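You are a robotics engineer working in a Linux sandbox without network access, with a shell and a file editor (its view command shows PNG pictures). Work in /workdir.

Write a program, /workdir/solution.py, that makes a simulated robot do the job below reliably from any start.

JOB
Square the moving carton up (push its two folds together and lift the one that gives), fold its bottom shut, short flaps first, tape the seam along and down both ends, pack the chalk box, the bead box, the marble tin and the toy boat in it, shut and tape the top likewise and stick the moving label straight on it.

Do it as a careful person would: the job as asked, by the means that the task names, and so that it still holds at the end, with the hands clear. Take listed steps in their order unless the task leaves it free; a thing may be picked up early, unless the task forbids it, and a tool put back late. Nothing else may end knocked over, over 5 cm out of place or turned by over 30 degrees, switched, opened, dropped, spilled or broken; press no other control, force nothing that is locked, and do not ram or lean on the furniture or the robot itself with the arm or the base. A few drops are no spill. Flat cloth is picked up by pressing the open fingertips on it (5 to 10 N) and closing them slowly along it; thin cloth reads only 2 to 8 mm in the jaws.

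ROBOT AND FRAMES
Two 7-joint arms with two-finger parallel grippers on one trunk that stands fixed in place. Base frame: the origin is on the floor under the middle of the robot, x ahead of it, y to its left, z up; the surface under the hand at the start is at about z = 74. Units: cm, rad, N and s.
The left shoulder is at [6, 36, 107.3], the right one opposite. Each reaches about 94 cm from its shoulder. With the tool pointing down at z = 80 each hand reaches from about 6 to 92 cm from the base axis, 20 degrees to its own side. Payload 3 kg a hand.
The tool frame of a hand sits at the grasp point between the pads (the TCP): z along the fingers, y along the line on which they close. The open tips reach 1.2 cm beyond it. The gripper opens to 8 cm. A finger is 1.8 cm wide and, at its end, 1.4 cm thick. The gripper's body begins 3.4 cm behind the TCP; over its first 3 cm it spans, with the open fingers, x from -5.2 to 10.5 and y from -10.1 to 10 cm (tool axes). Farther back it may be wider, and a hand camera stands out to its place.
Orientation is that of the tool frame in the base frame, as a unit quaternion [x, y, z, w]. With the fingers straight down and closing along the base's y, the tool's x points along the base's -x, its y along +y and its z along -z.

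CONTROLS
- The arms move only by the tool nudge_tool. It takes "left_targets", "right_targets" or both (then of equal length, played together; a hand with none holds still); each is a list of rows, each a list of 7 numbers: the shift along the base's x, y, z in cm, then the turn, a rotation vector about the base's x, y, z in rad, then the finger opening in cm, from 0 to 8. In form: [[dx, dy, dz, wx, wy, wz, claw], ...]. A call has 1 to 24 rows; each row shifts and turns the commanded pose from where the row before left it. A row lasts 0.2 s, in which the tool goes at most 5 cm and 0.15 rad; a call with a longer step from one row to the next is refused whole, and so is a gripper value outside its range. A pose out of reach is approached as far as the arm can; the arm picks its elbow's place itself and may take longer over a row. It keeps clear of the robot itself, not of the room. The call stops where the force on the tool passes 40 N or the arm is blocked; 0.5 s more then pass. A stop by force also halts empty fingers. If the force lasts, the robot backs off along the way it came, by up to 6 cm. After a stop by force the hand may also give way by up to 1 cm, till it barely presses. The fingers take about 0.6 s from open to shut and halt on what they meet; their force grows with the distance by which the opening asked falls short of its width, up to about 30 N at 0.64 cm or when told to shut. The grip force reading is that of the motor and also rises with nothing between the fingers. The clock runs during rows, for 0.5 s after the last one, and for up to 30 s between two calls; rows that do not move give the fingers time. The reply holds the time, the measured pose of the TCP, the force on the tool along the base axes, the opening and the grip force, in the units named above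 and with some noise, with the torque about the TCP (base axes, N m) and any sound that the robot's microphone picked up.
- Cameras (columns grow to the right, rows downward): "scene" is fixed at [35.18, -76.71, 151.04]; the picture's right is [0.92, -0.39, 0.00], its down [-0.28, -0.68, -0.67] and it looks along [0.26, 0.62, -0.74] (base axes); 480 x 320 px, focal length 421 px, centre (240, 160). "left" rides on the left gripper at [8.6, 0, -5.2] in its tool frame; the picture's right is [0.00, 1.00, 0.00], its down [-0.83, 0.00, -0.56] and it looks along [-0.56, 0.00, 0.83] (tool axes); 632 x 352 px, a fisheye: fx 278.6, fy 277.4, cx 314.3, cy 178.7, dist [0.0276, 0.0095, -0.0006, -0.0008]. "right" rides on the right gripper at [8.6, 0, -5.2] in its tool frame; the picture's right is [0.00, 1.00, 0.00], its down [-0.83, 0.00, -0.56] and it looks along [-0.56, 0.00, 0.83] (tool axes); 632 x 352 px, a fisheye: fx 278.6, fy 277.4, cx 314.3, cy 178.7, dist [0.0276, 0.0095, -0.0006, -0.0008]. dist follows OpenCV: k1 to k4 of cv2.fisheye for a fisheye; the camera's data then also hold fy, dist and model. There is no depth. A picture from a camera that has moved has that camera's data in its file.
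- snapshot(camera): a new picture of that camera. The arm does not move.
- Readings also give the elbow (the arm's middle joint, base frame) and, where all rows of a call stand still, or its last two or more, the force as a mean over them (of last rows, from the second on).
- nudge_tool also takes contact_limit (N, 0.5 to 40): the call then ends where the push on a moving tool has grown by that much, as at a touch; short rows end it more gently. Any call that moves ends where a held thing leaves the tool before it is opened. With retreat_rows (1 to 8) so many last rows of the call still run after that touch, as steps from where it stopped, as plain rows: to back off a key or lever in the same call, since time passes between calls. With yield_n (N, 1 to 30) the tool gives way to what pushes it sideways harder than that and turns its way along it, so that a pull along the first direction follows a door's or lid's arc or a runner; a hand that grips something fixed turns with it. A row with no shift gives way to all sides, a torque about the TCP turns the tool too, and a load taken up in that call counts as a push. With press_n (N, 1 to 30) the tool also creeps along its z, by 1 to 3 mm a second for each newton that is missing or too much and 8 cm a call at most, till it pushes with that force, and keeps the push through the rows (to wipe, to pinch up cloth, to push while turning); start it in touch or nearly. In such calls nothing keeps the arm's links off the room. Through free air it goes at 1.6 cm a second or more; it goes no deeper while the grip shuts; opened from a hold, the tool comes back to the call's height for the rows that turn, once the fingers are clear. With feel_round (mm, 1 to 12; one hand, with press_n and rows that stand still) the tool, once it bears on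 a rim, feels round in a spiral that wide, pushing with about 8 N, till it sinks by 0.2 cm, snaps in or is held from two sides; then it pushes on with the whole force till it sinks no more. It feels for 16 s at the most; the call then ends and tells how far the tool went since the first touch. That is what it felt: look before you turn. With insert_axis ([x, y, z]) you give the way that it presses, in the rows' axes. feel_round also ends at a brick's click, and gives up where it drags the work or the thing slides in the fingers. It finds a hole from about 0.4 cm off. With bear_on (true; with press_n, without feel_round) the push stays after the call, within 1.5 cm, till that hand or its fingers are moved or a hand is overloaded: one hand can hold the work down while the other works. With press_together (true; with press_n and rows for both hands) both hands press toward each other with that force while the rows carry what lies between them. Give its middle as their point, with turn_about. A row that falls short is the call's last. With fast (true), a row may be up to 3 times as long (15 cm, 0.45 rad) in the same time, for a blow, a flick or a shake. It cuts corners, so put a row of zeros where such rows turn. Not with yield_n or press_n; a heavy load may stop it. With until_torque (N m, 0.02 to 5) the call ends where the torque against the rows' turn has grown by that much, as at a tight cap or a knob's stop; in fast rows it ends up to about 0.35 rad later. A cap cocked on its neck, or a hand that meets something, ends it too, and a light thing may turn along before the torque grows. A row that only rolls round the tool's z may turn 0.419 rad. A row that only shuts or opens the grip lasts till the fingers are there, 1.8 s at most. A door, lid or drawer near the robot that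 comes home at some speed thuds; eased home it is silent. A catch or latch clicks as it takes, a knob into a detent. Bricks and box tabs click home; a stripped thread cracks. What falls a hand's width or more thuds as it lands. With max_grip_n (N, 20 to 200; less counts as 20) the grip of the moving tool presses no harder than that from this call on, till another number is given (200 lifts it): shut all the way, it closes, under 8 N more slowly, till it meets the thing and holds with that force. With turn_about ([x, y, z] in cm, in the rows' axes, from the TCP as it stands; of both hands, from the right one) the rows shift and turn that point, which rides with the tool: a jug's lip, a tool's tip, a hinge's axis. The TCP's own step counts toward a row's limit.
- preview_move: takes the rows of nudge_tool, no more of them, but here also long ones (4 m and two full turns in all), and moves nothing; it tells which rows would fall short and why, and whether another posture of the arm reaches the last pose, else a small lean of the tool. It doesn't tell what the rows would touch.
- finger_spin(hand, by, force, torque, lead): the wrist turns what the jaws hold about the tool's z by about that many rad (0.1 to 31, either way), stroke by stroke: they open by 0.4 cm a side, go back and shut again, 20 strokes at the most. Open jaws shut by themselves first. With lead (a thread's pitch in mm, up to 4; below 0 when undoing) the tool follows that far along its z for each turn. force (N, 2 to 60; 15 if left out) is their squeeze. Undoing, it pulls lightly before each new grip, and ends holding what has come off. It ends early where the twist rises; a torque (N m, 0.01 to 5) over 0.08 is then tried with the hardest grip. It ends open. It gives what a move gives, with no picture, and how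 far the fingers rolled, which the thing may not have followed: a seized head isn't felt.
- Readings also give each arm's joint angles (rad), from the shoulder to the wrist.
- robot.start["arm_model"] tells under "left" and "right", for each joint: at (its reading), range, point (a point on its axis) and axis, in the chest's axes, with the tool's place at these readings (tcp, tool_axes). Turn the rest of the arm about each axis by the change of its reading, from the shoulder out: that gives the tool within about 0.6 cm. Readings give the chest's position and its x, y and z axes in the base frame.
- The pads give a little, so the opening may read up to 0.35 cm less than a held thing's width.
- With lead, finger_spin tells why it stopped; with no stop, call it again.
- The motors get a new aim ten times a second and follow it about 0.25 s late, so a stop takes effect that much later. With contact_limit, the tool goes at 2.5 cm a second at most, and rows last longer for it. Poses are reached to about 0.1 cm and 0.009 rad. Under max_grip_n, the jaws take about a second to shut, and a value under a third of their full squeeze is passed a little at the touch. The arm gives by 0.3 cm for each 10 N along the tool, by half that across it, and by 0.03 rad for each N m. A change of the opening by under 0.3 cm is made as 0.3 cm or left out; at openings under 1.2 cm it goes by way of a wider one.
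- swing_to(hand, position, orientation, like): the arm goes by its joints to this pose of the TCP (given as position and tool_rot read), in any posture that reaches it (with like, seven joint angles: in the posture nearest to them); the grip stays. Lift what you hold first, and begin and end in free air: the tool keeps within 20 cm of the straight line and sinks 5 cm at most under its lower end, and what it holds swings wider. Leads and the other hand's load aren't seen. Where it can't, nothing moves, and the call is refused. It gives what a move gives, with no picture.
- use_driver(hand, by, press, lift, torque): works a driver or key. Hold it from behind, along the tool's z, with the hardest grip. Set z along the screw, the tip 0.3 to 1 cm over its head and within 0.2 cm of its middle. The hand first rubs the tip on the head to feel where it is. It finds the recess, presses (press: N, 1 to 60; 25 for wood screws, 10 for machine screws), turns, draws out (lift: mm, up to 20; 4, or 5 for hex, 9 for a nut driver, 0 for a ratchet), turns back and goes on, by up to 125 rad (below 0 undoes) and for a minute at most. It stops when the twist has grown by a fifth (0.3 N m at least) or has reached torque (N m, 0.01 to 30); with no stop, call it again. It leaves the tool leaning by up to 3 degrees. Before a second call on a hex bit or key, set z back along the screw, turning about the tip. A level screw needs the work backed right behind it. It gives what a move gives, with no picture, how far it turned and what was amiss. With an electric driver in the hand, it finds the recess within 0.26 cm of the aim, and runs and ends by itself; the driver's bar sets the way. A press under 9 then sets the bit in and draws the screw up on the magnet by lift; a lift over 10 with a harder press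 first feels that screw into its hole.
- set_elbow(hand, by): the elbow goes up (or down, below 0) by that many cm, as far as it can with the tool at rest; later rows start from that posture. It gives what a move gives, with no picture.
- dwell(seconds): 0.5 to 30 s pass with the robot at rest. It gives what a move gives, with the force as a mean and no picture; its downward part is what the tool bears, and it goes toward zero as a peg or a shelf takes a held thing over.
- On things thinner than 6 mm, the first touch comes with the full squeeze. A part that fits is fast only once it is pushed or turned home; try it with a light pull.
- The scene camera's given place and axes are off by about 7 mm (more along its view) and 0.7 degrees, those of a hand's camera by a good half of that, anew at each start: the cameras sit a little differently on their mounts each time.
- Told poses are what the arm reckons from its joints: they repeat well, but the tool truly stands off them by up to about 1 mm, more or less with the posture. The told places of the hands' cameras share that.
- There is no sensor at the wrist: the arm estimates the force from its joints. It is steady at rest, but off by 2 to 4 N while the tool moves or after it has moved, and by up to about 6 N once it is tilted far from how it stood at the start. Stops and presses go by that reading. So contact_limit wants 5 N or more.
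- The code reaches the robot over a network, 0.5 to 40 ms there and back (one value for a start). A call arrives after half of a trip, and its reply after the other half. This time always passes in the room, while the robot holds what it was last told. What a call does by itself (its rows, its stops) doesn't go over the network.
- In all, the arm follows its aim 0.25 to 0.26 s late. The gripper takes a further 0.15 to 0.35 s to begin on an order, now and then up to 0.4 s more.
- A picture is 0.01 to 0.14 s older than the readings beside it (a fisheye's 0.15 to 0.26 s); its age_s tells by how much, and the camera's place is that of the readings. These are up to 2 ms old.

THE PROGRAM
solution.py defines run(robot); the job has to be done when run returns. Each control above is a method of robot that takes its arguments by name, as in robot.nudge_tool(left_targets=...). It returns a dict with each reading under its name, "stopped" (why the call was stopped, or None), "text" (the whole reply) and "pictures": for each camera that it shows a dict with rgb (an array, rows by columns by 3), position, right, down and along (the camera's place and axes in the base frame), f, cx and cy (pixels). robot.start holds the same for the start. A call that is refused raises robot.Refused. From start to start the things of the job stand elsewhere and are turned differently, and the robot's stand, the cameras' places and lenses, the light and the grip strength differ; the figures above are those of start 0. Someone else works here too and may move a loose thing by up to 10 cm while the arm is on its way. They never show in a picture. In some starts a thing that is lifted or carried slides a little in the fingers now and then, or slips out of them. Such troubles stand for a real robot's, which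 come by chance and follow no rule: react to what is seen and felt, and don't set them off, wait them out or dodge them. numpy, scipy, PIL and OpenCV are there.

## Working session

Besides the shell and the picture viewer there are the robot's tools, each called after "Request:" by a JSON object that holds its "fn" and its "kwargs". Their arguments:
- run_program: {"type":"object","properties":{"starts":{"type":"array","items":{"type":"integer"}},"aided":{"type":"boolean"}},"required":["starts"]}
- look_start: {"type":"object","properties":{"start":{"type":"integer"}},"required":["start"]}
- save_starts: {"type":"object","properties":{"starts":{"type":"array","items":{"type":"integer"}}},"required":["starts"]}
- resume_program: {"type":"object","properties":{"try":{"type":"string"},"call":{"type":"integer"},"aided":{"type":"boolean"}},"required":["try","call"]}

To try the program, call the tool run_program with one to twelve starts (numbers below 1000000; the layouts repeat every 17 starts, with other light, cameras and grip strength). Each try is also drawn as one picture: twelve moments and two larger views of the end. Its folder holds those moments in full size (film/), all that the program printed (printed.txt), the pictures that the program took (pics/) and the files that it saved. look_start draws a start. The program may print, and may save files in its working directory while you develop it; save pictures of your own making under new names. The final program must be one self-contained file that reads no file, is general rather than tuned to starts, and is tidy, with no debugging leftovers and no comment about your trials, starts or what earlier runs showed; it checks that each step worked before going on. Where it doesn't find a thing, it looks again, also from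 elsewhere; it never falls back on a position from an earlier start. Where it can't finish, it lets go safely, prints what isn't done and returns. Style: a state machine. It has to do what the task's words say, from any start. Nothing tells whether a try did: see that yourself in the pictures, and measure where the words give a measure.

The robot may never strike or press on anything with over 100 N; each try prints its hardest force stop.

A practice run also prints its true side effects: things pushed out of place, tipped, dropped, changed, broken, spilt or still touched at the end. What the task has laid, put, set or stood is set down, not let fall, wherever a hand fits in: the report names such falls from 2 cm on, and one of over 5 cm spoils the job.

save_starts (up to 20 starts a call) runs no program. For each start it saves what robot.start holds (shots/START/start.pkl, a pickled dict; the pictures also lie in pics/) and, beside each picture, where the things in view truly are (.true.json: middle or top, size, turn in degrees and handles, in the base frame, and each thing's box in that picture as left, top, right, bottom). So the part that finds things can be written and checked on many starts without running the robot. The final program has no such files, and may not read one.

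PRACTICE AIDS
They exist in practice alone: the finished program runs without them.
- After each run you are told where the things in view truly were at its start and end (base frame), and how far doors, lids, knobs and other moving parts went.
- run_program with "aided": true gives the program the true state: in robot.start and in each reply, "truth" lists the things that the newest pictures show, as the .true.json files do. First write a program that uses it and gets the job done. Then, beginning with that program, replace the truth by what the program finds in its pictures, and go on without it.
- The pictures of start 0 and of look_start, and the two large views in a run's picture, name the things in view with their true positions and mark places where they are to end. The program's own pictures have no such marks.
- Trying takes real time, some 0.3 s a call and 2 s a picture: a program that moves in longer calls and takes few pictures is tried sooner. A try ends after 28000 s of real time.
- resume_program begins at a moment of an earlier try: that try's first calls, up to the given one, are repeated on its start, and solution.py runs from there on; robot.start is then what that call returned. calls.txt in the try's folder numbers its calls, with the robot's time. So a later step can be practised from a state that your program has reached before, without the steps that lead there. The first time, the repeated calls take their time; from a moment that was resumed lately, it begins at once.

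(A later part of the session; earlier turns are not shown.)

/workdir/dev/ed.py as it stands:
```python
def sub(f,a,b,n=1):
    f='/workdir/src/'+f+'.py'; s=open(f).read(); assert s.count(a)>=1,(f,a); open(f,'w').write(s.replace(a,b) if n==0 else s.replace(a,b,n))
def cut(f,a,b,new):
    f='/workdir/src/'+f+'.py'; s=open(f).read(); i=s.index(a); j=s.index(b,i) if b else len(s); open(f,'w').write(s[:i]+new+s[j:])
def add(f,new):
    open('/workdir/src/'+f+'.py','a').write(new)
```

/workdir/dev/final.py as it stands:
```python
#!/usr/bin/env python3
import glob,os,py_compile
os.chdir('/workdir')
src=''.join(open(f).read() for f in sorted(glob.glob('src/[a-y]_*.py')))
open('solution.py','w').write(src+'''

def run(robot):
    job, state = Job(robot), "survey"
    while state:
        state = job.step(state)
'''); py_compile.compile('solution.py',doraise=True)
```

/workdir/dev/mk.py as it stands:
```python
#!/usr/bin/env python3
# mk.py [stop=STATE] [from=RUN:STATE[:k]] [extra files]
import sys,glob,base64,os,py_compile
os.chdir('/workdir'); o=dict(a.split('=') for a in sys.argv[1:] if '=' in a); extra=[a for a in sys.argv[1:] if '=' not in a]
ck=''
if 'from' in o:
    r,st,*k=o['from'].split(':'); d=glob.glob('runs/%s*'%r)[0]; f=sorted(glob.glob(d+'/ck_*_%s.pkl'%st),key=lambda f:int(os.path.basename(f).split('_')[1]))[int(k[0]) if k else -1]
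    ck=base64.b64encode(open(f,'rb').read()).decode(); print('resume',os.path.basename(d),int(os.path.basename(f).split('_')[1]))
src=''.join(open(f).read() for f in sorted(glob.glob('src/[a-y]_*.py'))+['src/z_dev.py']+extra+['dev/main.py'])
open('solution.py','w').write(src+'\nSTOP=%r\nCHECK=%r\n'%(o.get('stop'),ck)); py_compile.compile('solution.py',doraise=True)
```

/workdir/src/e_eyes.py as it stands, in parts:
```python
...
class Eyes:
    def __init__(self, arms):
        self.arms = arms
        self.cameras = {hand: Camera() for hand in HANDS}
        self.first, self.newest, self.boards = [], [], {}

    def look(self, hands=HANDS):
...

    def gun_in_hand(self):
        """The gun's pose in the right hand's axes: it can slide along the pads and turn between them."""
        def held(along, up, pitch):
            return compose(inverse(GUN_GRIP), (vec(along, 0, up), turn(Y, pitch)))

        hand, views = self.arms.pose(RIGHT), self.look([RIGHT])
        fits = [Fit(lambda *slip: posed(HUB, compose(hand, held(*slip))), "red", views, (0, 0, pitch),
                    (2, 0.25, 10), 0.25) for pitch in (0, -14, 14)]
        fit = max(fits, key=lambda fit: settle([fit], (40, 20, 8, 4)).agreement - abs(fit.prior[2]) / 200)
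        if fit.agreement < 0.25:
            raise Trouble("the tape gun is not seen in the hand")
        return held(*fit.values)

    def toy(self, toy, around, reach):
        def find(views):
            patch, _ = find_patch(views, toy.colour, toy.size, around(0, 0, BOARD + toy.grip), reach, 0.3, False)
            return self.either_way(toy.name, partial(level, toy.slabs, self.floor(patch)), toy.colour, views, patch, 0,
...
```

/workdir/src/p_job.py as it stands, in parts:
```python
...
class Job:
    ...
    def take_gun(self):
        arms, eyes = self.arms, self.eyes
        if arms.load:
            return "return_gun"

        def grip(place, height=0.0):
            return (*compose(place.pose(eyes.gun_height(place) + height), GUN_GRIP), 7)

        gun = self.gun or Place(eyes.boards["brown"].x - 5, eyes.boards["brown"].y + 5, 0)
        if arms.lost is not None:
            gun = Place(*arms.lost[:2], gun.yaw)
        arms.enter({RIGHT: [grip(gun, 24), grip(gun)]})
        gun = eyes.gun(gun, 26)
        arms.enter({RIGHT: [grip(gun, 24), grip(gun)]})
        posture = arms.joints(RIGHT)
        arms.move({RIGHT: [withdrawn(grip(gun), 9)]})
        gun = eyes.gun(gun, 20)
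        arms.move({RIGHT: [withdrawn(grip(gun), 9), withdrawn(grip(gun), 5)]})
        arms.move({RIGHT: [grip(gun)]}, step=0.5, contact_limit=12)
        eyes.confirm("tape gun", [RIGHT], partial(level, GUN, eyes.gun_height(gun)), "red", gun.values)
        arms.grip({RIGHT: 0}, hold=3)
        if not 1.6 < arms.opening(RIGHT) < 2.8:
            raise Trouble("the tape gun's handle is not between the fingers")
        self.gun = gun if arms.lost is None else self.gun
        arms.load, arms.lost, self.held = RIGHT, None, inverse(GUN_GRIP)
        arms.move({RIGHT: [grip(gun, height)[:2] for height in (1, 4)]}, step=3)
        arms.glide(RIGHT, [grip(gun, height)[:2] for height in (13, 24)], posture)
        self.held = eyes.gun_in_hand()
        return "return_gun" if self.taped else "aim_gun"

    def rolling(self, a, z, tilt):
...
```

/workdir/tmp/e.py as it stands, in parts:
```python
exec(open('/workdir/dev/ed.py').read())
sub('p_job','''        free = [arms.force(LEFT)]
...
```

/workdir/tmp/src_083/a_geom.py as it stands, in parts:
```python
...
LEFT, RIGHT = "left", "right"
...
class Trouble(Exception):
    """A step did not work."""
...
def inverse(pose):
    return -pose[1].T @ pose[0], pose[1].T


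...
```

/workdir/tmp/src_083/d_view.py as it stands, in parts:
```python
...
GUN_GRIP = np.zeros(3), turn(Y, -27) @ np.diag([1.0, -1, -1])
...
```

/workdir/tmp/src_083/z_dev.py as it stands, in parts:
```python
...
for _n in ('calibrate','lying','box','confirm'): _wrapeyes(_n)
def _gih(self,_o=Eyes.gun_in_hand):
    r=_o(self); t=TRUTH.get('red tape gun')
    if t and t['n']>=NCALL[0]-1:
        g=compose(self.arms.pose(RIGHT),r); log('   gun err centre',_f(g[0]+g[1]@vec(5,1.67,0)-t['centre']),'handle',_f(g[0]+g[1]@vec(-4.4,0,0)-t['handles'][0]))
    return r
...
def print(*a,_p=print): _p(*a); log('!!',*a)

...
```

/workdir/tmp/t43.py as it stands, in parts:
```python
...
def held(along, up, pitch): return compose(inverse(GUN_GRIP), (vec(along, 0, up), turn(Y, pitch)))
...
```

View /workdir/tmp/m.png

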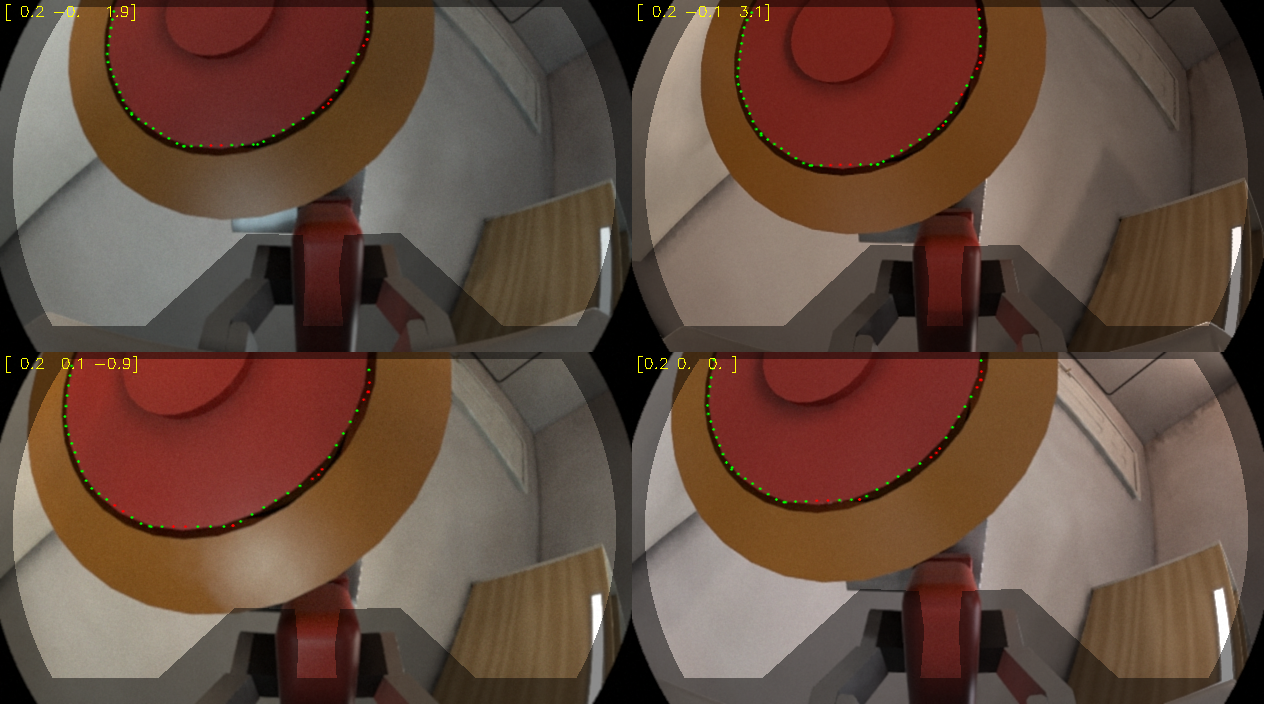

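```bash
cd /workdir; python3 - <<'E'
exec(open('/workdir/dev/ed.py').read())
sub('e_eyes','''    def gun_in_hand(self):
        """The gun's pose in the right hand's axes: it can slide along the pads and turn between them."""
''','''    def gun_in_hand(self, lying=False):
        """The gun's pose in the right hand's axes: it can slide along the pads and turn between them.

        The turn that shows while it is still lying on its board is the camera's own error.
        """
''')
sub('e_eyes','''            raise Trouble("the tape gun is not seen in the hand")
        return held(*fit.values)
''','''            raise Trouble("the tape gun is not seen in the hand")
        along, up, pitch = fit.values
        if lying:
            self.lying_pitch = pitch
        return held(along, up, pitch - self.lying_pitch if abs(pitch - self.lying_pitch) > 1.8 else 0)
''')
sub('e_eyes','''        self.first, self.newest, self.boards = [], [], {}
''','''        self.first, self.newest, self.boards, self.lying_pitch = [], [], {}, 0
''')
sub('p_job','''        self.gun = gun if arms.lost is None else self.gun
        arms.load, arms.lost, self.held = RIGHT, None, inverse(GUN_GRIP)
''','''        self.held = eyes.gun_in_hand(lying=True)
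        self.gun = gun if arms.lost is None else self.gun
        arms.load, arms.lost = RIGHT, None
''')
sub('p_job','''        self.held = eyes.gun_in_hand()
        return "return_gun" if self.taped else "aim_gun"
''','''        return "return_gun" if self.taped else "aim_gun"
''')
sub('z_dev','''def _gih(self,_o=Eyes.gun_in_hand):
    r=_o(self);''','''def _gih(self,_o=Eyes.gun_in_hand,**k):
    r=_o(self,**k);''')
E
cat > solution.py <<'E'
def run(robot):
    s=robot.start
    print(s['text'][:1100])
    r=robot.snapshot(camera='scene')
    for t in r.get('truth') or []:
        if any(k in t['name'] for k in ('board','wall')) or t['name']=='moving carton': print(t['name'],t.get('centre'),t.get('yaw'),t.get('tilt'),t.get('now'))
E
```

```text
(no output)
```

Request:
{"fn": "resume_program", "kwargs": {"try": "084_start1001", "call": 36, "aided": true}}

```text
start 1001: the program ran to its end; ended at 43 s after 1 calls; force stops 1, the hardest at 40 N; side effects: carton back is still touched; carton left is still touched; picture: runs/086_start1001/film.png
truly, at the start (base frame, cm): moving carton middle [61.0, 2.5, 74.2], turned -90.0 degrees; chalk box middle [51.3, 43.5, 76.4], turned -89.0 degrees; moving carton inside top [56.5, 2.5, 81.8], turned -90.0 degrees; bead box middle [61.5, 23.2, 76.8], turned -89.0 degrees; marble tin middle [60.4, 33.3, 76.8], turned -176.0 degrees; toy boat middle [52.2, 27.9, 77.0], turned -90.0 degrees; moving label middle [71.2, -46.3, 82.6], turned -86.0 degrees; moving carton back bottom flap middle [52.1, -12.5, 75.1], turned to 0.0 degrees (shut 90.0, open 0.0); moving carton back wall middle [61.0, -12.5, 75.1], turned to 178.0 degrees (shut 90.0, open 0.0); red tape gun middle [62.8, -30.6, 78.0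], turned 4.0 degrees; small yellow play board middle [61.7, 34.7, 74.5], turned -176.0 degrees; moving carton back top flap middle [69.9, -12.5, 75.1], turned to 0.0 degrees (shut 90.0, open 0.0); moving carton front bottom flap middle [52.1, 2.5, 74.2], turned to 0.0 degrees (shut 90.0, open 0.0); moving carton left bottom flap middle [52.5, 6.0, 74.8], turned to 0.0 degrees (shut 90.0, open 0.0); moving carton left wall middle [61.0, 6.0, 74.8], turned to 2.0 degrees (shut 90.0, open 0.0); small brown play board middle [63.6, -39.1, 74.5], turned -86.0 degrees
truly, at the end (base frame, cm): moving carton middle [51.5, 7.7, 74.2], turned -90.0 degrees; chalk box middle [52.0, 45.7, 76.4], turned -91.0 degrees; moving carton inside top [47.0, 7.6, 81.8], turned -90.0 degrees; bead box middle [61.2, 25.0, 76.8], turned -92.0 degrees; marble tin middle [60.6, 35.1, 76.8], turned -179.0 degrees; toy boat middle [52.1, 30.1, 77.0], turned -92.0 degrees; moving label middle [71.2, -46.3, 82.6], turned -86.0 degrees; moving carton left wall middle [51.4, 11.2, 74.8], turned to 2.0 degrees (shut 90.0, open 0.0); moving carton back wall middle [51.5, -7.3, 75.1], turned to 178.0 degrees (shut 90.0, open 0.0); moving carton left bottom flap middle [43.0, 11.1, 74.8], turned to 0.0 degrees (shut 90.0, open 0.0); moving carton left top flap middle [59.9, 11.2, 74.8], turned to 0.0 degrees (shut 90.0, open 0.0); moving carton front bottom flap middle [42.6, 7.6, 74.2], turned to 0.2 degrees (shut 90.0, open 0.0); moving carton back bottom flap middle [42.6, -7.4, 75.1], turned to 0.0 degrees (shut 90.0, open 0.0); moving carton back top flap middle [60.4, -7.3, 75.1], turned to 0.0 degrees (shut 90.0, open 0.0); moving carton front top flap middle [60.3, 7.7, 74.2], turned to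 0.1 degrees (shut 90.0, open 0.0); red tape gun middle [62.8, -30.6, 78.0], turned 4.0 degrees
truly, parts that move: moving carton back bottom flap turns from 90 (shut) to 0 (open) degrees: 0 at the start, 0 to 0 on the way, 0 at the end; moving carton back wall turns from 90 (shut) to 0 (open) degrees: 178 at the start, 178 to 178 on the way, 178 at the end; moving carton back top flap turns from 90 (shut) to 0 (open) degrees: 0 at the start, 0 to 0 on the way, 0 at the end; moving carton front bottom flap turns from 90 (shut) to 0 (open) degrees: 0 at the start, 0 to 0.2 on the way, 0.2 at the end; moving carton left bottom flap turns from 90 (shut) to 0 (open) degrees: 0 at the start, 0 to 0 on the way, 0 at the end; moving carton left wall turns from 90 (shut) to 0 (open) degrees: 2 at the start, 2 to 2 on the way, 2 at the end; moving carton front top flap turns from 90 (shut) to 0 (open) degrees: 0 at the start, 0 to 0.1 on the way, 0.1 at the end; moving carton left top flap turns from 90 (shut) to 0 (open) degrees: 0 at the start, 0 to 0 on the way, 0 at the end
t: 42.9
left_position: [51.31, 10.87, 76.32]
left_tool_rot: [0.708, 0.707, -0.004, 0.006]
left_force: [-1.5, -1.0, 0.6]
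left_wrist_torque: [0.09, -0.12, -0.05]
left_opening: 2.01
left_grip_force: 0.0
left_joint angles: [-0.576, 0.951, 0.993, 2.192, -1.264, 0.782, -0.274]
left_elbow: [33.51, 45.6, 122.0]
right_position: [51.58, -11.05, 76.54]
right_tool_rot: [0.706, 0.708, 0.001, 0.001]
right_force: [0.5, 2.4, 0.1]
right_wrist_torque: [-0.17, 0.08, 0.05]
right_opening: 2.01
right_grip_force: 0.6
right_joint angles: [0.85, 0.543, -0.293, 2.278, 0.424, 0.37, 1.765]
right_elbow: [22.99, -20.21, 130.3]
left joints allow a turn about the tool's z of: [3.316, -3.316]
right joints allow a turn about the tool's z of: [0.698, -6.283]
chest position: [0.01, 0.01, 107.27]
chest axes: [[1.0, 0.0001, 0.0], [-0.0001, 1.0, 0.0], [0.0, 0.0, 1.0]]
stops so far: 1, the hardest at 40 N
stopped in row 9 (right hand): the force on the tool passed its limit at 40 N (the readings are from after the stop); the commanded pose is now the measured one
moving carton [51.5, 7.7, 74.2] -90.0 0 None
moving carton left wall [51.4, 11.2, 74.8] None None 2.0
moving carton back wall [51.5, -7.3, 75.1] None None 178.0
```

```bash
cd /workdir; python3 dev/mk.py from=085_start1001:take_gun:0 stop=turn_over; python3 dev/names.py solution.py
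```

```text
resume 085_start1001 151
undefined set()
no attr {'__dict__'}
unused {'json', 'run', 'time', 'row', 'sys'}
```

Request:
{"fn": "resume_program", "kwargs": {"try": "085_start1001", "call": 151, "aided": true}}

```text
start 1001: the program ran to its end; ended at 288 s after 71 calls; force stops 0; side effects: none; picture: runs/087_start1001/film.png
truly, at the start (base frame, cm): moving carton middle [61.0, 2.5, 74.2], turned -90.0 degrees; chalk box middle [51.3, 43.5, 76.4], turned -89.0 degrees; moving carton inside top [56.5, 2.5, 81.8], turned -90.0 degrees; bead box middle [61.5, 23.2, 76.8], turned -89.0 degrees; marble tin middle [60.4, 33.3, 76.8], turned -176.0 degrees; toy boat middle [52.2, 27.9, 77.0], turned -90.0 degrees; moving label middle [71.2, -46.3, 82.6], turned -86.0 degrees; moving carton back bottom flap middle [52.1, -12.5, 75.1], turned to 0.0 degrees (shut 90.0, open 0.0); moving carton back wall middle [61.0, -12.5, 75.1], turned to 178.0 degrees (shut 90.0, open 0.0); red tape gun middle [62.8, -30.6, 78.0], turned 4.0 degrees; small yellow play board middle [61.7, 34.7, 74.5], turned -176.0 degrees; moving carton back top flap middle [69.9, -12.5, 75.1], turned to 0.0 degrees (shut 90.0, open 0.0); moving carton front bottom flap middle [52.1, 2.5, 74.2], turned to 0.0 degrees (shut 90.0, open 0.0); moving carton left bottom flap middle [52.5, 6.0, 74.8], turned to 0.0 degrees (shut 90.0, open 0.0); moving carton left wall middle [61.0, 6.0, 74.8], turned to 2.0 degrees (shut 90.0, open 0.0); small brown play board middle [63.6, -39.1, 74.5], turned -86.0 degrees
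truly, at the end (base frame, cm): moving carton middle [52.1, -10.4, 86.6], turned -53.0 degrees; chalk box middle [52.2, 46.2, 76.4], turned -92.0 degrees; moving carton inside top [58.3, -5.8, 91.1], turned -53.0 degrees; bead box middle [61.3, 25.4, 76.8], turned -92.0 degrees; marble tin middle [60.7, 35.5, 76.8], turned -179.0 degrees; toy boat middle [52.2, 30.6, 77.0], turned -93.0 degrees; moving label middle [71.2, -46.3, 82.6], turned -86.0 degrees; moving carton right bottom flap middle [63.0, -11.9, 91.3], turned to 89.9 degrees (shut 90.0, open 0.0); moving carton left bottom flap middle [53.9, -0.2, 91.3], turned to 89.9 degrees (shut 90.0, open 0.0); moving carton back bottom flap middle [61.7, -4.0, 91.7], turned to 90.2 degrees (shut 90.0, open 0.0); moving carton front bottom flap middle [55.2, -8.1, 91.7], turned to 90.2 degrees (shut 90.0, open 0.0); moving carton right wall middle [65.1, -15.1, 86.6], turned to 87.5 degrees (shut 90.0, open 0.0); moving carton left wall middle [51.8, 2.9, 86.6], turned to 87.5 degrees (shut 90.0, open 0.0); moving carton back wall middle [64.8, -1.8, 86.6], turned to 92.5 degrees (shut 90.0, open 0.0); moving carton right top flap middle [65.1, -15.1, 78.2], turned to 0.2 degrees (shut 90.0, open 0.0); moving carton left top flap middle [51.8, 2.9, 78.2], turned to -0.0 degrees (shut 90.0, open 0.0)
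truly, parts that move: moving carton back bottom flap turns from 90 (shut) to 0 (open) degrees: 0 at the start, -28.1 to 90.3 on the way, 90.2 at the end; moving carton back wall turns from 90 (shut) to 0 (open) degrees: 178 at the start, 79.7 to 178 on the way, 92.5 at the end; moving carton back top flap turns from 90 (shut) to 0 (open) degrees: 0 at the start, 0 to 3.4 on the way, 1.4 at the end; moving carton front bottom flap turns from 90 (shut) to 0 (open) degrees: 0 at the start, -28.5 to 90.3 on the way, 90.2 at the end; moving carton left bottom flap turns from 90 (shut) to 0 (open) degrees: 0 at the start, -1.5 to 97.9 on the way, 89.9 at the end; moving carton left wall turns from 90 (shut) to 0 (open) degrees: 2 at the start, 2 to 100.3 on the way, 87.5 at the end; moving carton front top flap turns from 90 (shut) to 0 (open) degrees: 0 at the start, 0 to 3.1 on the way, 1.3 at the end; moving carton left top flap turns from 90 (shut) to 0 (open) degrees: 0 at the start, 0 to 0 on the way, -0 at the end
```

```bash
cd /workdir && python3 dev/final.py && python3 dev/names.py solution.py; awk 'length>120' solution.py | wc -l; wc -l solution.py; diff tmp/solution_084.py solution.py
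```

```text
undefined set()
no attr set()
unused {'row', 'run'}
0
1790 solution.py
825c825
<         self.first, self.newest, self.boards = [], [], {}
---
>         self.first, self.newest, self.boards, self.lying_pitch = [], [], {}, 0
980,981c980,984
<     def gun_in_hand(self):
<         """The gun's pose in the right hand's axes: it can slide along the pads and turn between them."""
---
>     def gun_in_hand(self, lying=False):
>         """The gun's pose in the right hand's axes: it can slide along the pads and turn between them.
> 
>         The turn that shows while it is still lying on its board is the camera's own error.
>         """
991c994,997
<         return held(*fit.values)
---
>         along, up, pitch = fit.values
>         if lying:
>             self.lying_pitch = pitch
>         return held(along, up, pitch - self.lying_pitch if abs(pitch - self.lying_pitch) > 1.8 else 0)
1492a1499
>         self.held = eyes.gun_in_hand(lying=True)
1494c1501
<         arms.load, arms.lost, self.held = RIGHT, None, inverse(GUN_GRIP)
---
>         arms.load, arms.lost = RIGHT, None
1497d1503
<         self.held = eyes.gun_in_hand()
```

Request:
{"fn": "run_program", "kwargs": {"starts": [1012,1013,1014,1015,1016,1017,1018,1019,1020,1021,1022,1023]}}

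```text
start 1012: the program ran to its end; ended at 727 s after 552 calls; force stops 0; side effects: none; picture: runs/088_start1012/film.png
truly, at the start (base frame, cm): moving carton middle [51.9, -3.7, 74.2], turned -13.0 degrees; chalk box middle [47.4, 18.8, 76.4], turned -3.0 degrees; moving carton inside top [50.9, -8.1, 81.8], turned -13.0 degrees; bead box middle [68.4, 27.4, 76.8], turned -3.0 degrees; marble tin middle [58.2, 27.1, 76.8], turned -90.0 degrees; toy boat middle [63.0, 18.4, 77.0], turned -4.0 degrees; moving label middle [67.0, -53.0, 82.6], turned -89.0 degrees; red tape gun middle [59.7, -36.7, 78.0], turned 1.0 degrees; moving carton back bottom flap middle [64.5, -15.8, 75.1], turned to 0.0 degrees (shut 90.0, open 0.0); small yellow play board middle [56.9, 28.5, 74.5], turned -90.0 degrees; moving carton front bottom flap middle [49.9, -12.4, 74.2], turned to 0.0 degrees (shut 90.0, open 0.0); small brown play board middle [59.9, -45.3, 74.5], turned -89.0 degrees; moving carton left bottom flap middle [46.6, -11.2, 74.8], turned to 0.0 degrees (shut 90.0, open 0.0); moving carton back wall middle [66.5, -7.1, 75.1], turned to 178.0 degrees (shut 90.0, open 0.0); moving carton front top flap middle [53.9, 4.9, 74.2], turned to 0.0 degrees (shut 90.0, open 0.0); moving carton left top flap middle [50.4, 5.3, 74.8], turned to 0.0 degrees (shut 90.0, open 0.0)
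truly, at the end (base frame, cm): moving carton middle [64.6, -6.6, 79.2], turned -60.0 degrees; moving label middle [55.3, -12.6, 84.5], turned 30.0 degrees; moving carton right top flap middle [61.7, -17.2, 83.9], turned to 89.9 degrees (shut 90.0, open 0.0); moving carton left top flap middle [54.5, -4.3, 83.9], turned to 89.9 degrees (shut 90.0, open 0.0); moving carton back top flap middle [55.0, -13.0, 84.3], turned to 90.1 degrees (shut 90.0, open 0.0); moving carton front top flap middle [61.3, -8.5, 84.3], turned to 90.2 degrees (shut 90.0, open 0.0); moving carton right wall middle [63.8, -20.4, 79.2], turned to 87.5 degrees (shut 90.0, open 0.0); moving carton left wall middle [52.4, -1.1, 79.2], turned to 87.5 degrees (shut 90.0, open 0.0); moving carton back wall middle [51.7, -14.9, 79.2], turned to 92.5 degrees (shut 90.0, open 0.0); red tape gun middle [59.3, -36.3, 78.0], turned 0.0 degrees; small brown play board middle [60.0, -45.3, 74.5], turned -89.0 degrees; label feeder middle [69.7, -53.0, 78.8], turned -89.0 degrees
truly, parts that move: moving carton back bottom flap turns from 90 (shut) to 0 (open) degrees: 0 at the start, -27.9 to 90.3 on the way, 90 at the end; moving carton front bottom flap turns from 90 (shut) to 0 (open) degrees: 0 at the start, -27.4 to 90.3 on the way, 90 at the end; moving carton left bottom flap turns from 90 (shut) to 0 (open) degrees: 0 at the start, -1.4 to 96.2 on the way, 89.7 at the end; moving carton back wall turns from 90 (shut) to 0 (open) degrees: 178 at the start, 80.8 to 178 on the way, 92.5 at the end; moving carton front top flap turns from 90 (shut) to 0 (open) degrees: 0 at the start, -121 to 90.3 on the way, 90.2 at the end; moving carton left top flap turns from 90 (shut) to 0 (open) degrees: 0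 at the start, -121.8 to 92.5 on the way, 89.9 at the end; moving carton back top flap turns from 90 (shut) to 0 (open) degrees: 0 at the start, -126.9 to 90.3 on the way, 90.1 at the end; moving carton left wall turns from 90 (shut) to 0 (open) degrees: 2 at the start, 2 to 99.2 on the way, 87.5 at the end

start 1013: the program ran to its end; ended at 742 s after 560 calls; force stops 0; side effects: none; picture: runs/088_start1013/film.png
truly, at the start (base frame, cm): moving carton middle [66.1, 11.4, 74.2], turned -84.0 degrees; chalk box middle [54.6, 59.0, 76.4], turned -103.0 degrees; moving carton inside top [61.6, 10.9, 81.8], turned -84.0 degrees; bead box middle [59.3, 36.8, 76.8], turned -103.0 degrees; marble tin middle [60.8, 46.9, 76.8], turned 170.0 degrees; toy boat middle [51.5, 43.7, 77.0], turned -104.0 degrees; moving label middle [72.8, -40.4, 82.6], turned -86.0 degrees; small yellow play board middle [62.4, 47.9, 74.5], turned 170.0 degrees; moving carton back bottom flap middle [58.8, -4.5, 75.1], turned to 0.0 degrees (shut 90.0, open 0.0); moving carton right bottom flap middle [59.6, -7.9, 74.4], turned to -0.0 degrees (shut 90.0, open 0.0); moving carton back wall middle [67.7, -3.6, 75.1], turned to 178.0 degrees (shut 90.0, open 0.0); moving carton front bottom flap middle [57.2, 10.4, 74.2], turned to 0.0 degrees (shut 90.0, open 0.0); moving carton left bottom flap middle [57.3, 14.0, 74.8], turned to 0.0 degrees (shut 90.0, open 0.0); red tape gun middle [64.5, -24.6, 78.0], turned 4.0 degrees; moving carton left wall middle [65.7, 14.8, 74.8], turned to 2.0 degrees (shut 90.0, open 0.0); moving carton back top flap middle [76.5, -2.6, 75.1], turned to 0.0 degrees (shut 90.0, open 0.0)
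truly, at the end (base frame, cm): moving carton middle [63.7, 4.0, 79.2], turned -53.0 degrees; moving label middle [55.5, -3.5, 84.5], turned 38.0 degrees; moving carton right top flap middle [62.2, -6.8, 83.9], turned to 89.9 degrees (shut 90.0, open 0.0); moving carton left top flap middle [53.5, 5.1, 83.9], turned to 89.9 degrees (shut 90.0, open 0.0); moving carton back top flap middle [54.9, -3.5, 84.3], turned to 90.2 degrees (shut 90.0, open 0.0); moving carton front top flap middle [60.7, 1.7, 84.3], turned to 90.2 degrees (shut 90.0, open 0.0); moving carton right wall middle [64.6, -9.8, 79.2], turned to 87.5 degrees (shut 90.0, open 0.0); moving carton left wall middle [51.0, 8.0, 79.2], turned to 87.5 degrees (shut 90.0, open 0.0); moving carton back wall middle [51.9, -5.8, 79.2], turned to 92.5 degrees (shut 90.0, open 0.0); red tape gun middle [64.3, -24.5, 78.0], turned 5.0 degrees; small brown play board middle [65.4, -33.1, 74.5], turned -86.0 degrees; label feeder middle [75.6, -40.2, 78.8], turned -86.0 degrees
truly, parts that move: moving carton back bottom flap turns from 90 (shut) to 0 (open) degrees: 0 at the start, -27.7 to 90.3 on the way, 90 at the end; moving carton right bottom flap turns from 90 (shut) to 0 (open) degrees: -0 at the start, -1.4 to 94.8 on the way, 89.7 at the end; moving carton back wall turns from 90 (shut) to 0 (open) degrees: 178 at the start, 79 to 178 on the way, 92.5 at the end; moving carton front bottom flap turns from 90 (shut) to 0 (open) degrees: 0 at the start, -28.4 to 90.3 on the way, 90 at the end; moving carton left bottom flap turns from 90 (shut) to 0 (open) degrees: 0 at the start, -0.4 to 97.7 on the way, 89.7 at the end; moving carton left wall turns from 90 (shut) to 0 (open) degrees: 2 at the start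, 2 to 101 on the way, 87.5 at the end; moving carton back top flap turns from 90 (shut) to 0 (open) degrees: 0 at the start, -127 to 90.3 on the way, 90.2 at the end; moving carton front top flap turns from 90 (shut) to 0 (open) degrees: 0 at the start, -124.3 to 90.3 on the way, 90.2 at the end
In take_gun: what was held has slipped out

start 1014: the program ran to its end; ended at 737 s after 555 calls; force stops 0; side effects: none; picture: runs/088_start1014/film.png
truly, at the start (base frame, cm): moving carton middle [61.1, -1.1, 74.2], turned -90.0 degrees; chalk box middle [52.5, 17.3, 76.4], turned -3.0 degrees; moving carton inside top [56.6, -1.1, 81.8], turned -90.0 degrees; bead box middle [73.5, 26.0, 76.8], turned -3.0 degrees; marble tin middle [63.3, 25.6, 76.8], turned -90.0 degrees; toy boat middle [68.1, 17.0, 77.0], turned -4.0 degrees; moving label middle [68.7, -52.0, 82.6], turned -93.0 degrees; red tape gun middle [62.3, -35.4, 78.0], turned -3.0 degrees; moving carton back top flap middle [69.9, -16.2, 75.1], turned to 0.0 degrees (shut 90.0, open 0.0); moving carton back wall middle [61.0, -16.1, 75.1], turned to 178.0 degrees (shut 90.0, open 0.0); small yellow play board middle [62.0, 27.0, 74.5], turned -90.0 degrees; moving carton back bottom flap middle [52.1, -16.1, 75.1], turned to 0.0 degrees (shut 90.0, open 0.0); moving carton left bottom flap middle [52.6, 2.4, 74.8], turned to 0.0 degrees (shut 90.0, open 0.0); moving carton left wall middle [61.1, 2.4, 74.8], turned to 2.0 degrees (shut 90.0, open 0.0); small brown play board middle [62.1, -43.9, 74.5], turned -93.0 degrees; moving carton front bottom flap middle [52.2, -1.1, 74.2], turned to 0.0 degrees (shut 90.0, open 0.0)
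truly, at the end (base frame, cm): moving carton middle [64.8, -6.7, 79.2], turned -60.0 degrees; moving label middle [55.4, -12.7, 84.5], turned 30.0 degrees; moving carton right top flap middle [61.8, -17.3, 83.9], turned to 89.9 degrees (shut 90.0, open 0.0); moving carton left top flap middle [54.7, -4.4, 83.9], turned to 89.9 degrees (shut 90.0, open 0.0); moving carton back top flap middle [55.1, -13.1, 84.3], turned to 90.1 degrees (shut 90.0, open 0.0); moving carton front top flap middle [61.5, -8.6, 84.3], turned to 90.2 degrees (shut 90.0, open 0.0); moving carton right wall middle [63.9, -20.5, 79.2], turned to 87.4 degrees (shut 90.0, open 0.0); moving carton left wall middle [52.7, -1.2, 79.2], turned to 87.4 degrees (shut 90.0, open 0.0); moving carton back wall middle [51.8, -15.0, 79.2], turned to 92.6 degrees (shut 90.0, open 0.0); red tape gun middle [62.0, -35.5, 78.0], turned -2.0 degrees; small brown play board middle [62.3, -44.0, 74.5], turned -92.0 degrees; label feeder middle [71.6, -52.1, 78.8], turned -92.0 degrees
truly, parts that move: moving carton back top flap turns from 90 (shut) to 0 (open) degrees: 0 at the start, -128 to 90.3 on the way, 90.1 at the end; moving carton back wall turns from 90 (shut) to 0 (open) degrees: 178 at the start, 75.9 to 178 on the way, 92.6 at the end; moving carton back bottom flap turns from 90 (shut) to 0 (open) degrees: 0 at the start, -27.9 to 90 on the way, 90 at the end; moving carton left bottom flap turns from 90 (shut) to 0 (open) degrees: 0 at the start, -1.4 to 96.8 on the way, 89.7 at the end; moving carton left wall turns from 90 (shut) to 0 (open) degrees: 2 at the start, 2 to 104.1 on the way, 87.4 at the end; moving carton front bottom flap turns from 90 (shut) to 0 (open) degrees: 0 at the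 start, -27.5 to 90 on the way, 90 at the end; moving carton front top flap turns from 90 (shut) to 0 (open) degrees: 0 at the start, -123.1 to 90.3 on the way, 90.2 at the end; moving carton left top flap turns from 90 (shut) to 0 (open) degrees: 0 at the start, -121.9 to 92.4 on the way, 89.9 at the end

start 1015: the program ran to its end; ended at 735 s after 563 calls; force stops 0; side effects: none; picture: runs/088_start1015/film.png
truly, at the start (base frame, cm): moving carton middle [56.5, 1.2, 74.2], turned -95.0 degrees; chalk box middle [52.5, 22.3, 76.4], turned -3.0 degrees; moving carton inside top [52.0, 1.6, 81.8], turned -95.0 degrees; bead box middle [73.5, 31.0, 76.8], turned -3.0 degrees; marble tin middle [63.3, 30.6, 76.8], turned -90.0 degrees; toy boat middle [68.1, 22.0, 77.0], turned -4.0 degrees; moving label middle [69.9, -49.1, 82.6], turned -88.0 degrees; red tape gun middle [62.3, -33.0, 78.0], turned 2.0 degrees; moving carton back top flap middle [64.0, -14.5, 75.1], turned to 0.0 degrees (shut 90.0, open 0.0); moving carton back wall middle [55.1, -13.7, 75.1], turned to 178.0 degrees (shut 90.0, open 0.0); moving carton back bottom flap middle [46.3, -12.9, 75.1], turned to 0.0 degrees (shut 90.0, open 0.0); small yellow play board middle [62.0, 32.0, 74.5], turned -90.0 degrees; small brown play board middle [62.7, -41.5, 74.5], turned -88.0 degrees; moving carton front top flap middle [65.3, 0.4, 74.2], turned to 0.0 degrees (shut 90.0, open 0.0); moving carton left bottom flap middle [48.3, 5.5, 74.8], turned to 0.0 degrees (shut 90.0, open 0.0); moving carton left top flap middle [65.2, 4.0, 74.8], turned to 0.0 degrees (shut 90.0, open 0.0)
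truly, at the end (base frame, cm): moving carton middle [64.4, -3.8, 79.2], turned -58.0 degrees; moving label middle [55.1, -9.9, 84.5], turned 32.0 degrees; moving carton right top flap middle [61.8, -14.5, 83.9], turned to 89.8 degrees (shut 90.0, open 0.0); moving carton left top flap middle [54.3, -1.8, 83.9], turned to 89.8 degrees (shut 90.0, open 0.0); moving carton back top flap middle [55.0, -10.4, 84.3], turned to 90.1 degrees (shut 90.0, open 0.0); moving carton front top flap middle [61.2, -5.8, 84.3], turned to 90.1 degrees (shut 90.0, open 0.0); moving carton right wall middle [64.0, -17.6, 79.2], turned to 87.4 degrees (shut 90.0, open 0.0); moving carton left wall middle [52.2, 1.4, 79.2], turned to 87.4 degrees (shut 90.0, open 0.0); moving carton back wall middle [51.7, -12.4, 79.2], turned to 92.6 degrees (shut 90.0, open 0.0); red tape gun middle [62.0, -33.1, 78.0], turned 2.0 degrees; small brown play board middle [62.9, -41.5, 74.5], turned -88.0 degrees; moving carton leaflet middle [93.3, 0.6, 87.3], turned -94.0 degrees; label feeder middle [72.7, -49.0, 78.8], turned -88.0 degrees
truly, parts that move: moving carton back top flap turns from 90 (shut) to 0 (open) degrees: 0 at the start, -127.3 to 90.3 on the way, 90.1 at the end; moving carton back wall turns from 90 (shut) to 0 (open) degrees: 178 at the start, 74.8 to 178 on the way, 92.6 at the end; moving carton back bottom flap turns from 90 (shut) to 0 (open) degrees: 0 at the start, -27.1 to 90.3 on the way, 90 at the end; moving carton front top flap turns from 90 (shut) to 0 (open) degrees: 0 at the start, -122.5 to 90.3 on the way, 90.1 at the end; moving carton left bottom flap turns from 90 (shut) to 0 (open) degrees: 0 at the start, -1.4 to 96.4 on the way, 89.7 at the end; moving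 carton left top flap turns from 90 (shut) to 0 (open) degrees: 0 at the start, -122 to 91.8 on the way, 89.8 at the end; moving carton left wall turns from 90 (shut) to 0 (open) degrees: 2 at the start, 2 to 105.2 on the way, 87.4 at the end; moving carton front bottom flap turns from 90 (shut) to 0 (open) degrees: 0 at the start, -28.4 to 90.3 on the way, 90 at the end

start 1016: the program ran to its end; ended at 762 s after 561 calls; force stops 0; side effects: none; picture: runs/088_start1016/film.png
truly, at the start (base frame, cm): moving carton middle [62.3, 4.7, 74.2], turned -114.0 degrees; chalk box middle [50.0, 27.3, 76.4], turned -3.0 degrees; moving carton inside top [58.3, 6.5, 81.8], turned -114.0 degrees; bead box middle [71.0, 35.9, 76.8], turned -3.0 degrees; marble tin middle [60.8, 35.5, 76.8], turned -90.0 degrees; toy boat middle [65.6, 26.9, 77.0], turned -4.0 degrees; moving label middle [72.4, -49.0, 82.6], turned -82.0 degrees; small yellow play board middle [59.5, 36.9, 74.5], turned -90.0 degrees; moving carton back wall middle [56.2, -9.0, 75.1], turned to 178.0 degrees (shut 90.0, open 0.0); moving carton back bottom flap middle [48.1, -5.3, 75.1], turned to 0.0 degrees (shut 90.0, open 0.0); moving carton back top flap middle [64.3, -12.6, 75.1], turned to 0.0 degrees (shut 90.0, open 0.0); moving carton left bottom flap middle [56.0, 11.4, 74.8], turned to 0.0 degrees (shut 90.0, open 0.0); red tape gun middle [63.1, -33.8, 78.0], turned 8.0 degrees; moving carton front bottom flap middle [54.2, 8.3, 74.2], turned to 0.0 degrees (shut 90.0, open 0.0); moving carton left wall middle [63.8, 7.9, 74.8], turned to 2.0 degrees (shut 90.0, open 0.0); tennis ball middle [84.5, 46.1, 77.3], turned 101.0 degrees
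truly, at the end (base frame, cm): moving carton middle [64.1, 0.4, 79.2], turned -56.0 degrees; moving label middle [55.2, -6.4, 84.5], turned 34.0 degrees; moving carton left top flap middle [53.9, 1.9, 83.9], turned to 89.9 degrees (shut 90.0, open 0.0); moving carton right top flap middle [62.0, -10.4, 83.9], turned to 89.9 degrees (shut 90.0, open 0.0); moving carton front top flap middle [60.9, -1.8, 84.3], turned to 90.2 degrees (shut 90.0, open 0.0); moving carton back top flap middle [54.9, -6.7, 84.3], turned to 90.1 degrees (shut 90.0, open 0.0); moving carton left wall middle [51.6, 5.0, 79.2], turned to 87.5 degrees (shut 90.0, open 0.0); moving carton right wall middle [64.2, -13.4, 79.2], turned to 87.5 degrees (shut 90.0, open 0.0); moving carton back wall middle [51.8, -8.8, 79.2], turned to 92.5 degrees (shut 90.0, open 0.0); red tape gun middle [62.8, -33.7, 78.0], turned 7.0 degrees; small brown play board middle [64.5, -42.3, 74.5], turned -82.0 degrees
truly, parts that move: moving carton back wall turns from 90 (shut) to 0 (open) degrees: 178 at the start, 77.4 to 178 on the way, 92.5 at the end; moving carton back bottom flap turns from 90 (shut) to 0 (open) degrees: 0 at the start, -27.1 to 90.3 on the way, 90 at the end; moving carton back top flap turns from 90 (shut) to 0 (open) degrees: 0 at the start, -125.7 to 90.3 on the way, 90.1 at the end; moving carton left bottom flap turns from 90 (shut) to 0 (open) degrees: 0 at the start, -1.2 to 96.4 on the way, 89.7 at the end; moving carton front bottom flap turns from 90 (shut) to 0 (open) degrees: 0 at the start, -28.3 to 90.3 on the way, 90 at the end; moving carton left wall turns from 90 (shut) to 0 (open) degrees: 2 at the start, 2 to 102.6 on the way, 87.5 at the end; moving carton left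 top flap turns from 90 (shut) to 0 (open) degrees: 0 at the start, -123.2 to 92.2 on the way, 89.9 at the end; moving carton front top flap turns from 90 (shut) to 0 (open) degrees: 0 at the start, -123 to 90.3 on the way, 90.2 at the end

start 1017: the program ran to its end; ended at 733 s after 547 calls; force stops 0; side effects: none; picture: runs/088_start1017/film.png
truly, at the start (base frame, cm): moving carton middle [60.6, -2.2, 74.2], turned -93.0 degrees; chalk box middle [52.5, 17.3, 76.4], turned -3.0 degrees; moving carton inside top [56.1, -2.0, 81.8], turned -93.0 degrees; bead box middle [73.5, 26.0, 76.8], turned -3.0 degrees; marble tin middle [63.3, 25.6, 76.8], turned -90.0 degrees; toy boat middle [68.1, 17.0, 77.0], turned -4.0 degrees; moving label middle [70.8, -53.3, 82.6], turned -94.0 degrees; moving carton back bottom flap middle [50.8, -16.7, 75.1], turned to 0.0 degrees (shut 90.0, open 0.0); moving carton back wall middle [59.7, -17.2, 75.1], turned to 178.0 degrees (shut 90.0, open 0.0); moving carton back top flap middle [68.6, -17.7, 75.1], turned to 0.0 degrees (shut 90.0, open 0.0); moving carton front bottom flap middle [51.7, -1.7, 74.2], turned to 0.0 degrees (shut 90.0, open 0.0); small yellow play board middle [62.0, 27.0, 74.5], turned -90.0 degrees; moving carton left bottom flap middle [52.3, 1.8, 74.8], turned to 0.0 degrees (shut 90.0, open 0.0); moving carton left wall middle [60.8, 1.3, 74.8], turned to 2.0 degrees (shut 90.0, open 0.0); red tape gun middle [64.9, -36.5, 78.0], turned -4.0 degrees; moving carton front top flap middle [69.4, -2.7, 74.2], turned to 0.0 degrees (shut 90.0, open 0.0)
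truly, at the end (base frame, cm): moving carton middle [64.6, -7.3, 79.2], turned -61.0 degrees; moving label middle [55.1, -13.2, 84.5], turned 29.0 degrees; moving carton right top flap middle [61.5, -17.8, 83.9], turned to 89.9 degrees (shut 90.0, open 0.0); moving carton left top flap middle [54.6, -4.8, 83.9], turned to 89.9 degrees (shut 90.0, open 0.0); moving carton back top flap middle [54.8, -13.4, 84.3], turned to 90.1 degrees (shut 90.0, open 0.0); moving carton front top flap middle [61.3, -9.1, 84.3], turned to 90.2 degrees (shut 90.0, open 0.0); moving carton right wall middle [63.5, -21.1, 79.2], turned to 87.6 degrees (shut 90.0, open 0.0); moving carton left wall middle [52.6, -1.5, 79.2], turned to 87.6 degrees (shut 90.0, open 0.0); moving carton back wall middle [51.5, -15.3, 79.2], turned to 92.4 degrees (shut 90.0, open 0.0); red tape gun middle [64.4, -36.3, 78.0], turned -5.0 degrees; small brown play board middle [64.4, -45.0, 74.5], turned -94.0 degrees; label feeder middle [73.4, -53.5, 78.8], turned -94.0 degrees
truly, parts that move: moving carton back bottom flap turns from 90 (shut) to 0 (open) degrees: 0 at the start, -28.3 to 90.1 on the way, 90 at the end; moving carton back wall turns from 90 (shut) to 0 (open) degrees: 178 at the start, 77.3 to 178 on the way, 92.4 at the end; moving carton back top flap turns from 90 (shut) to 0 (open) degrees: 0 at the start, -126.1 to 90.3 on the way, 90.1 at the end; moving carton front bottom flap turns from 90 (shut) to 0 (open) degrees: 0 at the start, -27.2 to 90.1 on the way, 90 at the end; moving carton left bottom flap turns from 90 (shut) to 0 (open) degrees: 0 at the start, -1.4 to 96.9 on the way, 89.7 at the end; moving carton left wall turns from 90 (shut) to 0 (open) degrees: 2 at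 the start, 2 to 102.8 on the way, 87.6 at the end; moving carton front top flap turns from 90 (shut) to 0 (open) degrees: 0 at the start, -124 to 90.3 on the way, 90.2 at the end; moving carton left top flap turns from 90 (shut) to 0 (open) degrees: 0 at the start, -123.8 to 99.9 on the way, 89.9 at the end

start 1018: the program ran to its end; ended at 712 s after 545 calls; force stops 0; side effects: none; picture: runs/088_start1018/film.png
truly, at the start (base frame, cm): moving carton middle [61.0, 2.5, 74.2], turned -90.0 degrees; chalk box middle [51.3, 43.5, 76.4], turned -89.0 degrees; moving carton inside top [56.5, 2.5, 81.8], turned -90.0 degrees; bead box middle [61.5, 23.2, 76.8], turned -89.0 degrees; marble tin middle [60.4, 33.3, 76.8], turned -176.0 degrees; toy boat middle [52.1, 27.9, 77.0], turned -90.0 degrees; moving label middle [71.2, -46.3, 82.6], turned -86.0 degrees; moving carton back bottom flap middle [52.1, -12.5, 75.1], turned to 0.0 degrees (shut 90.0, open 0.0); moving carton front bottom flap middle [52.1, 2.5, 74.2], turned to 0.0 degrees (shut 90.0, open 0.0); moving carton left bottom flap middle [52.5, 6.0, 74.8], turned to 0.0 degrees (shut 90.0, open 0.0); moving carton back wall middle [61.0, -12.5, 75.1], turned to 178.0 degrees (shut 90.0, open 0.0); small yellow play board middle [61.7, 34.7, 74.5], turned -176.0 degrees; moving carton left wall middle [61.0, 6.0, 74.8], turned to 2.0 degrees (shut 90.0, open 0.0); moving carton back top flap middle [69.9, -12.5, 75.1], turned to 0.0 degrees (shut 90.0, open 0.0); moving carton front top flap middle [69.9, 2.5, 74.2], turned to 0.0 degrees (shut 90.0, open 0.0); moving carton left top flap middle [69.5, 6.0, 74.8], turned to 0.0 degrees (shut 90.0, open 0.0)
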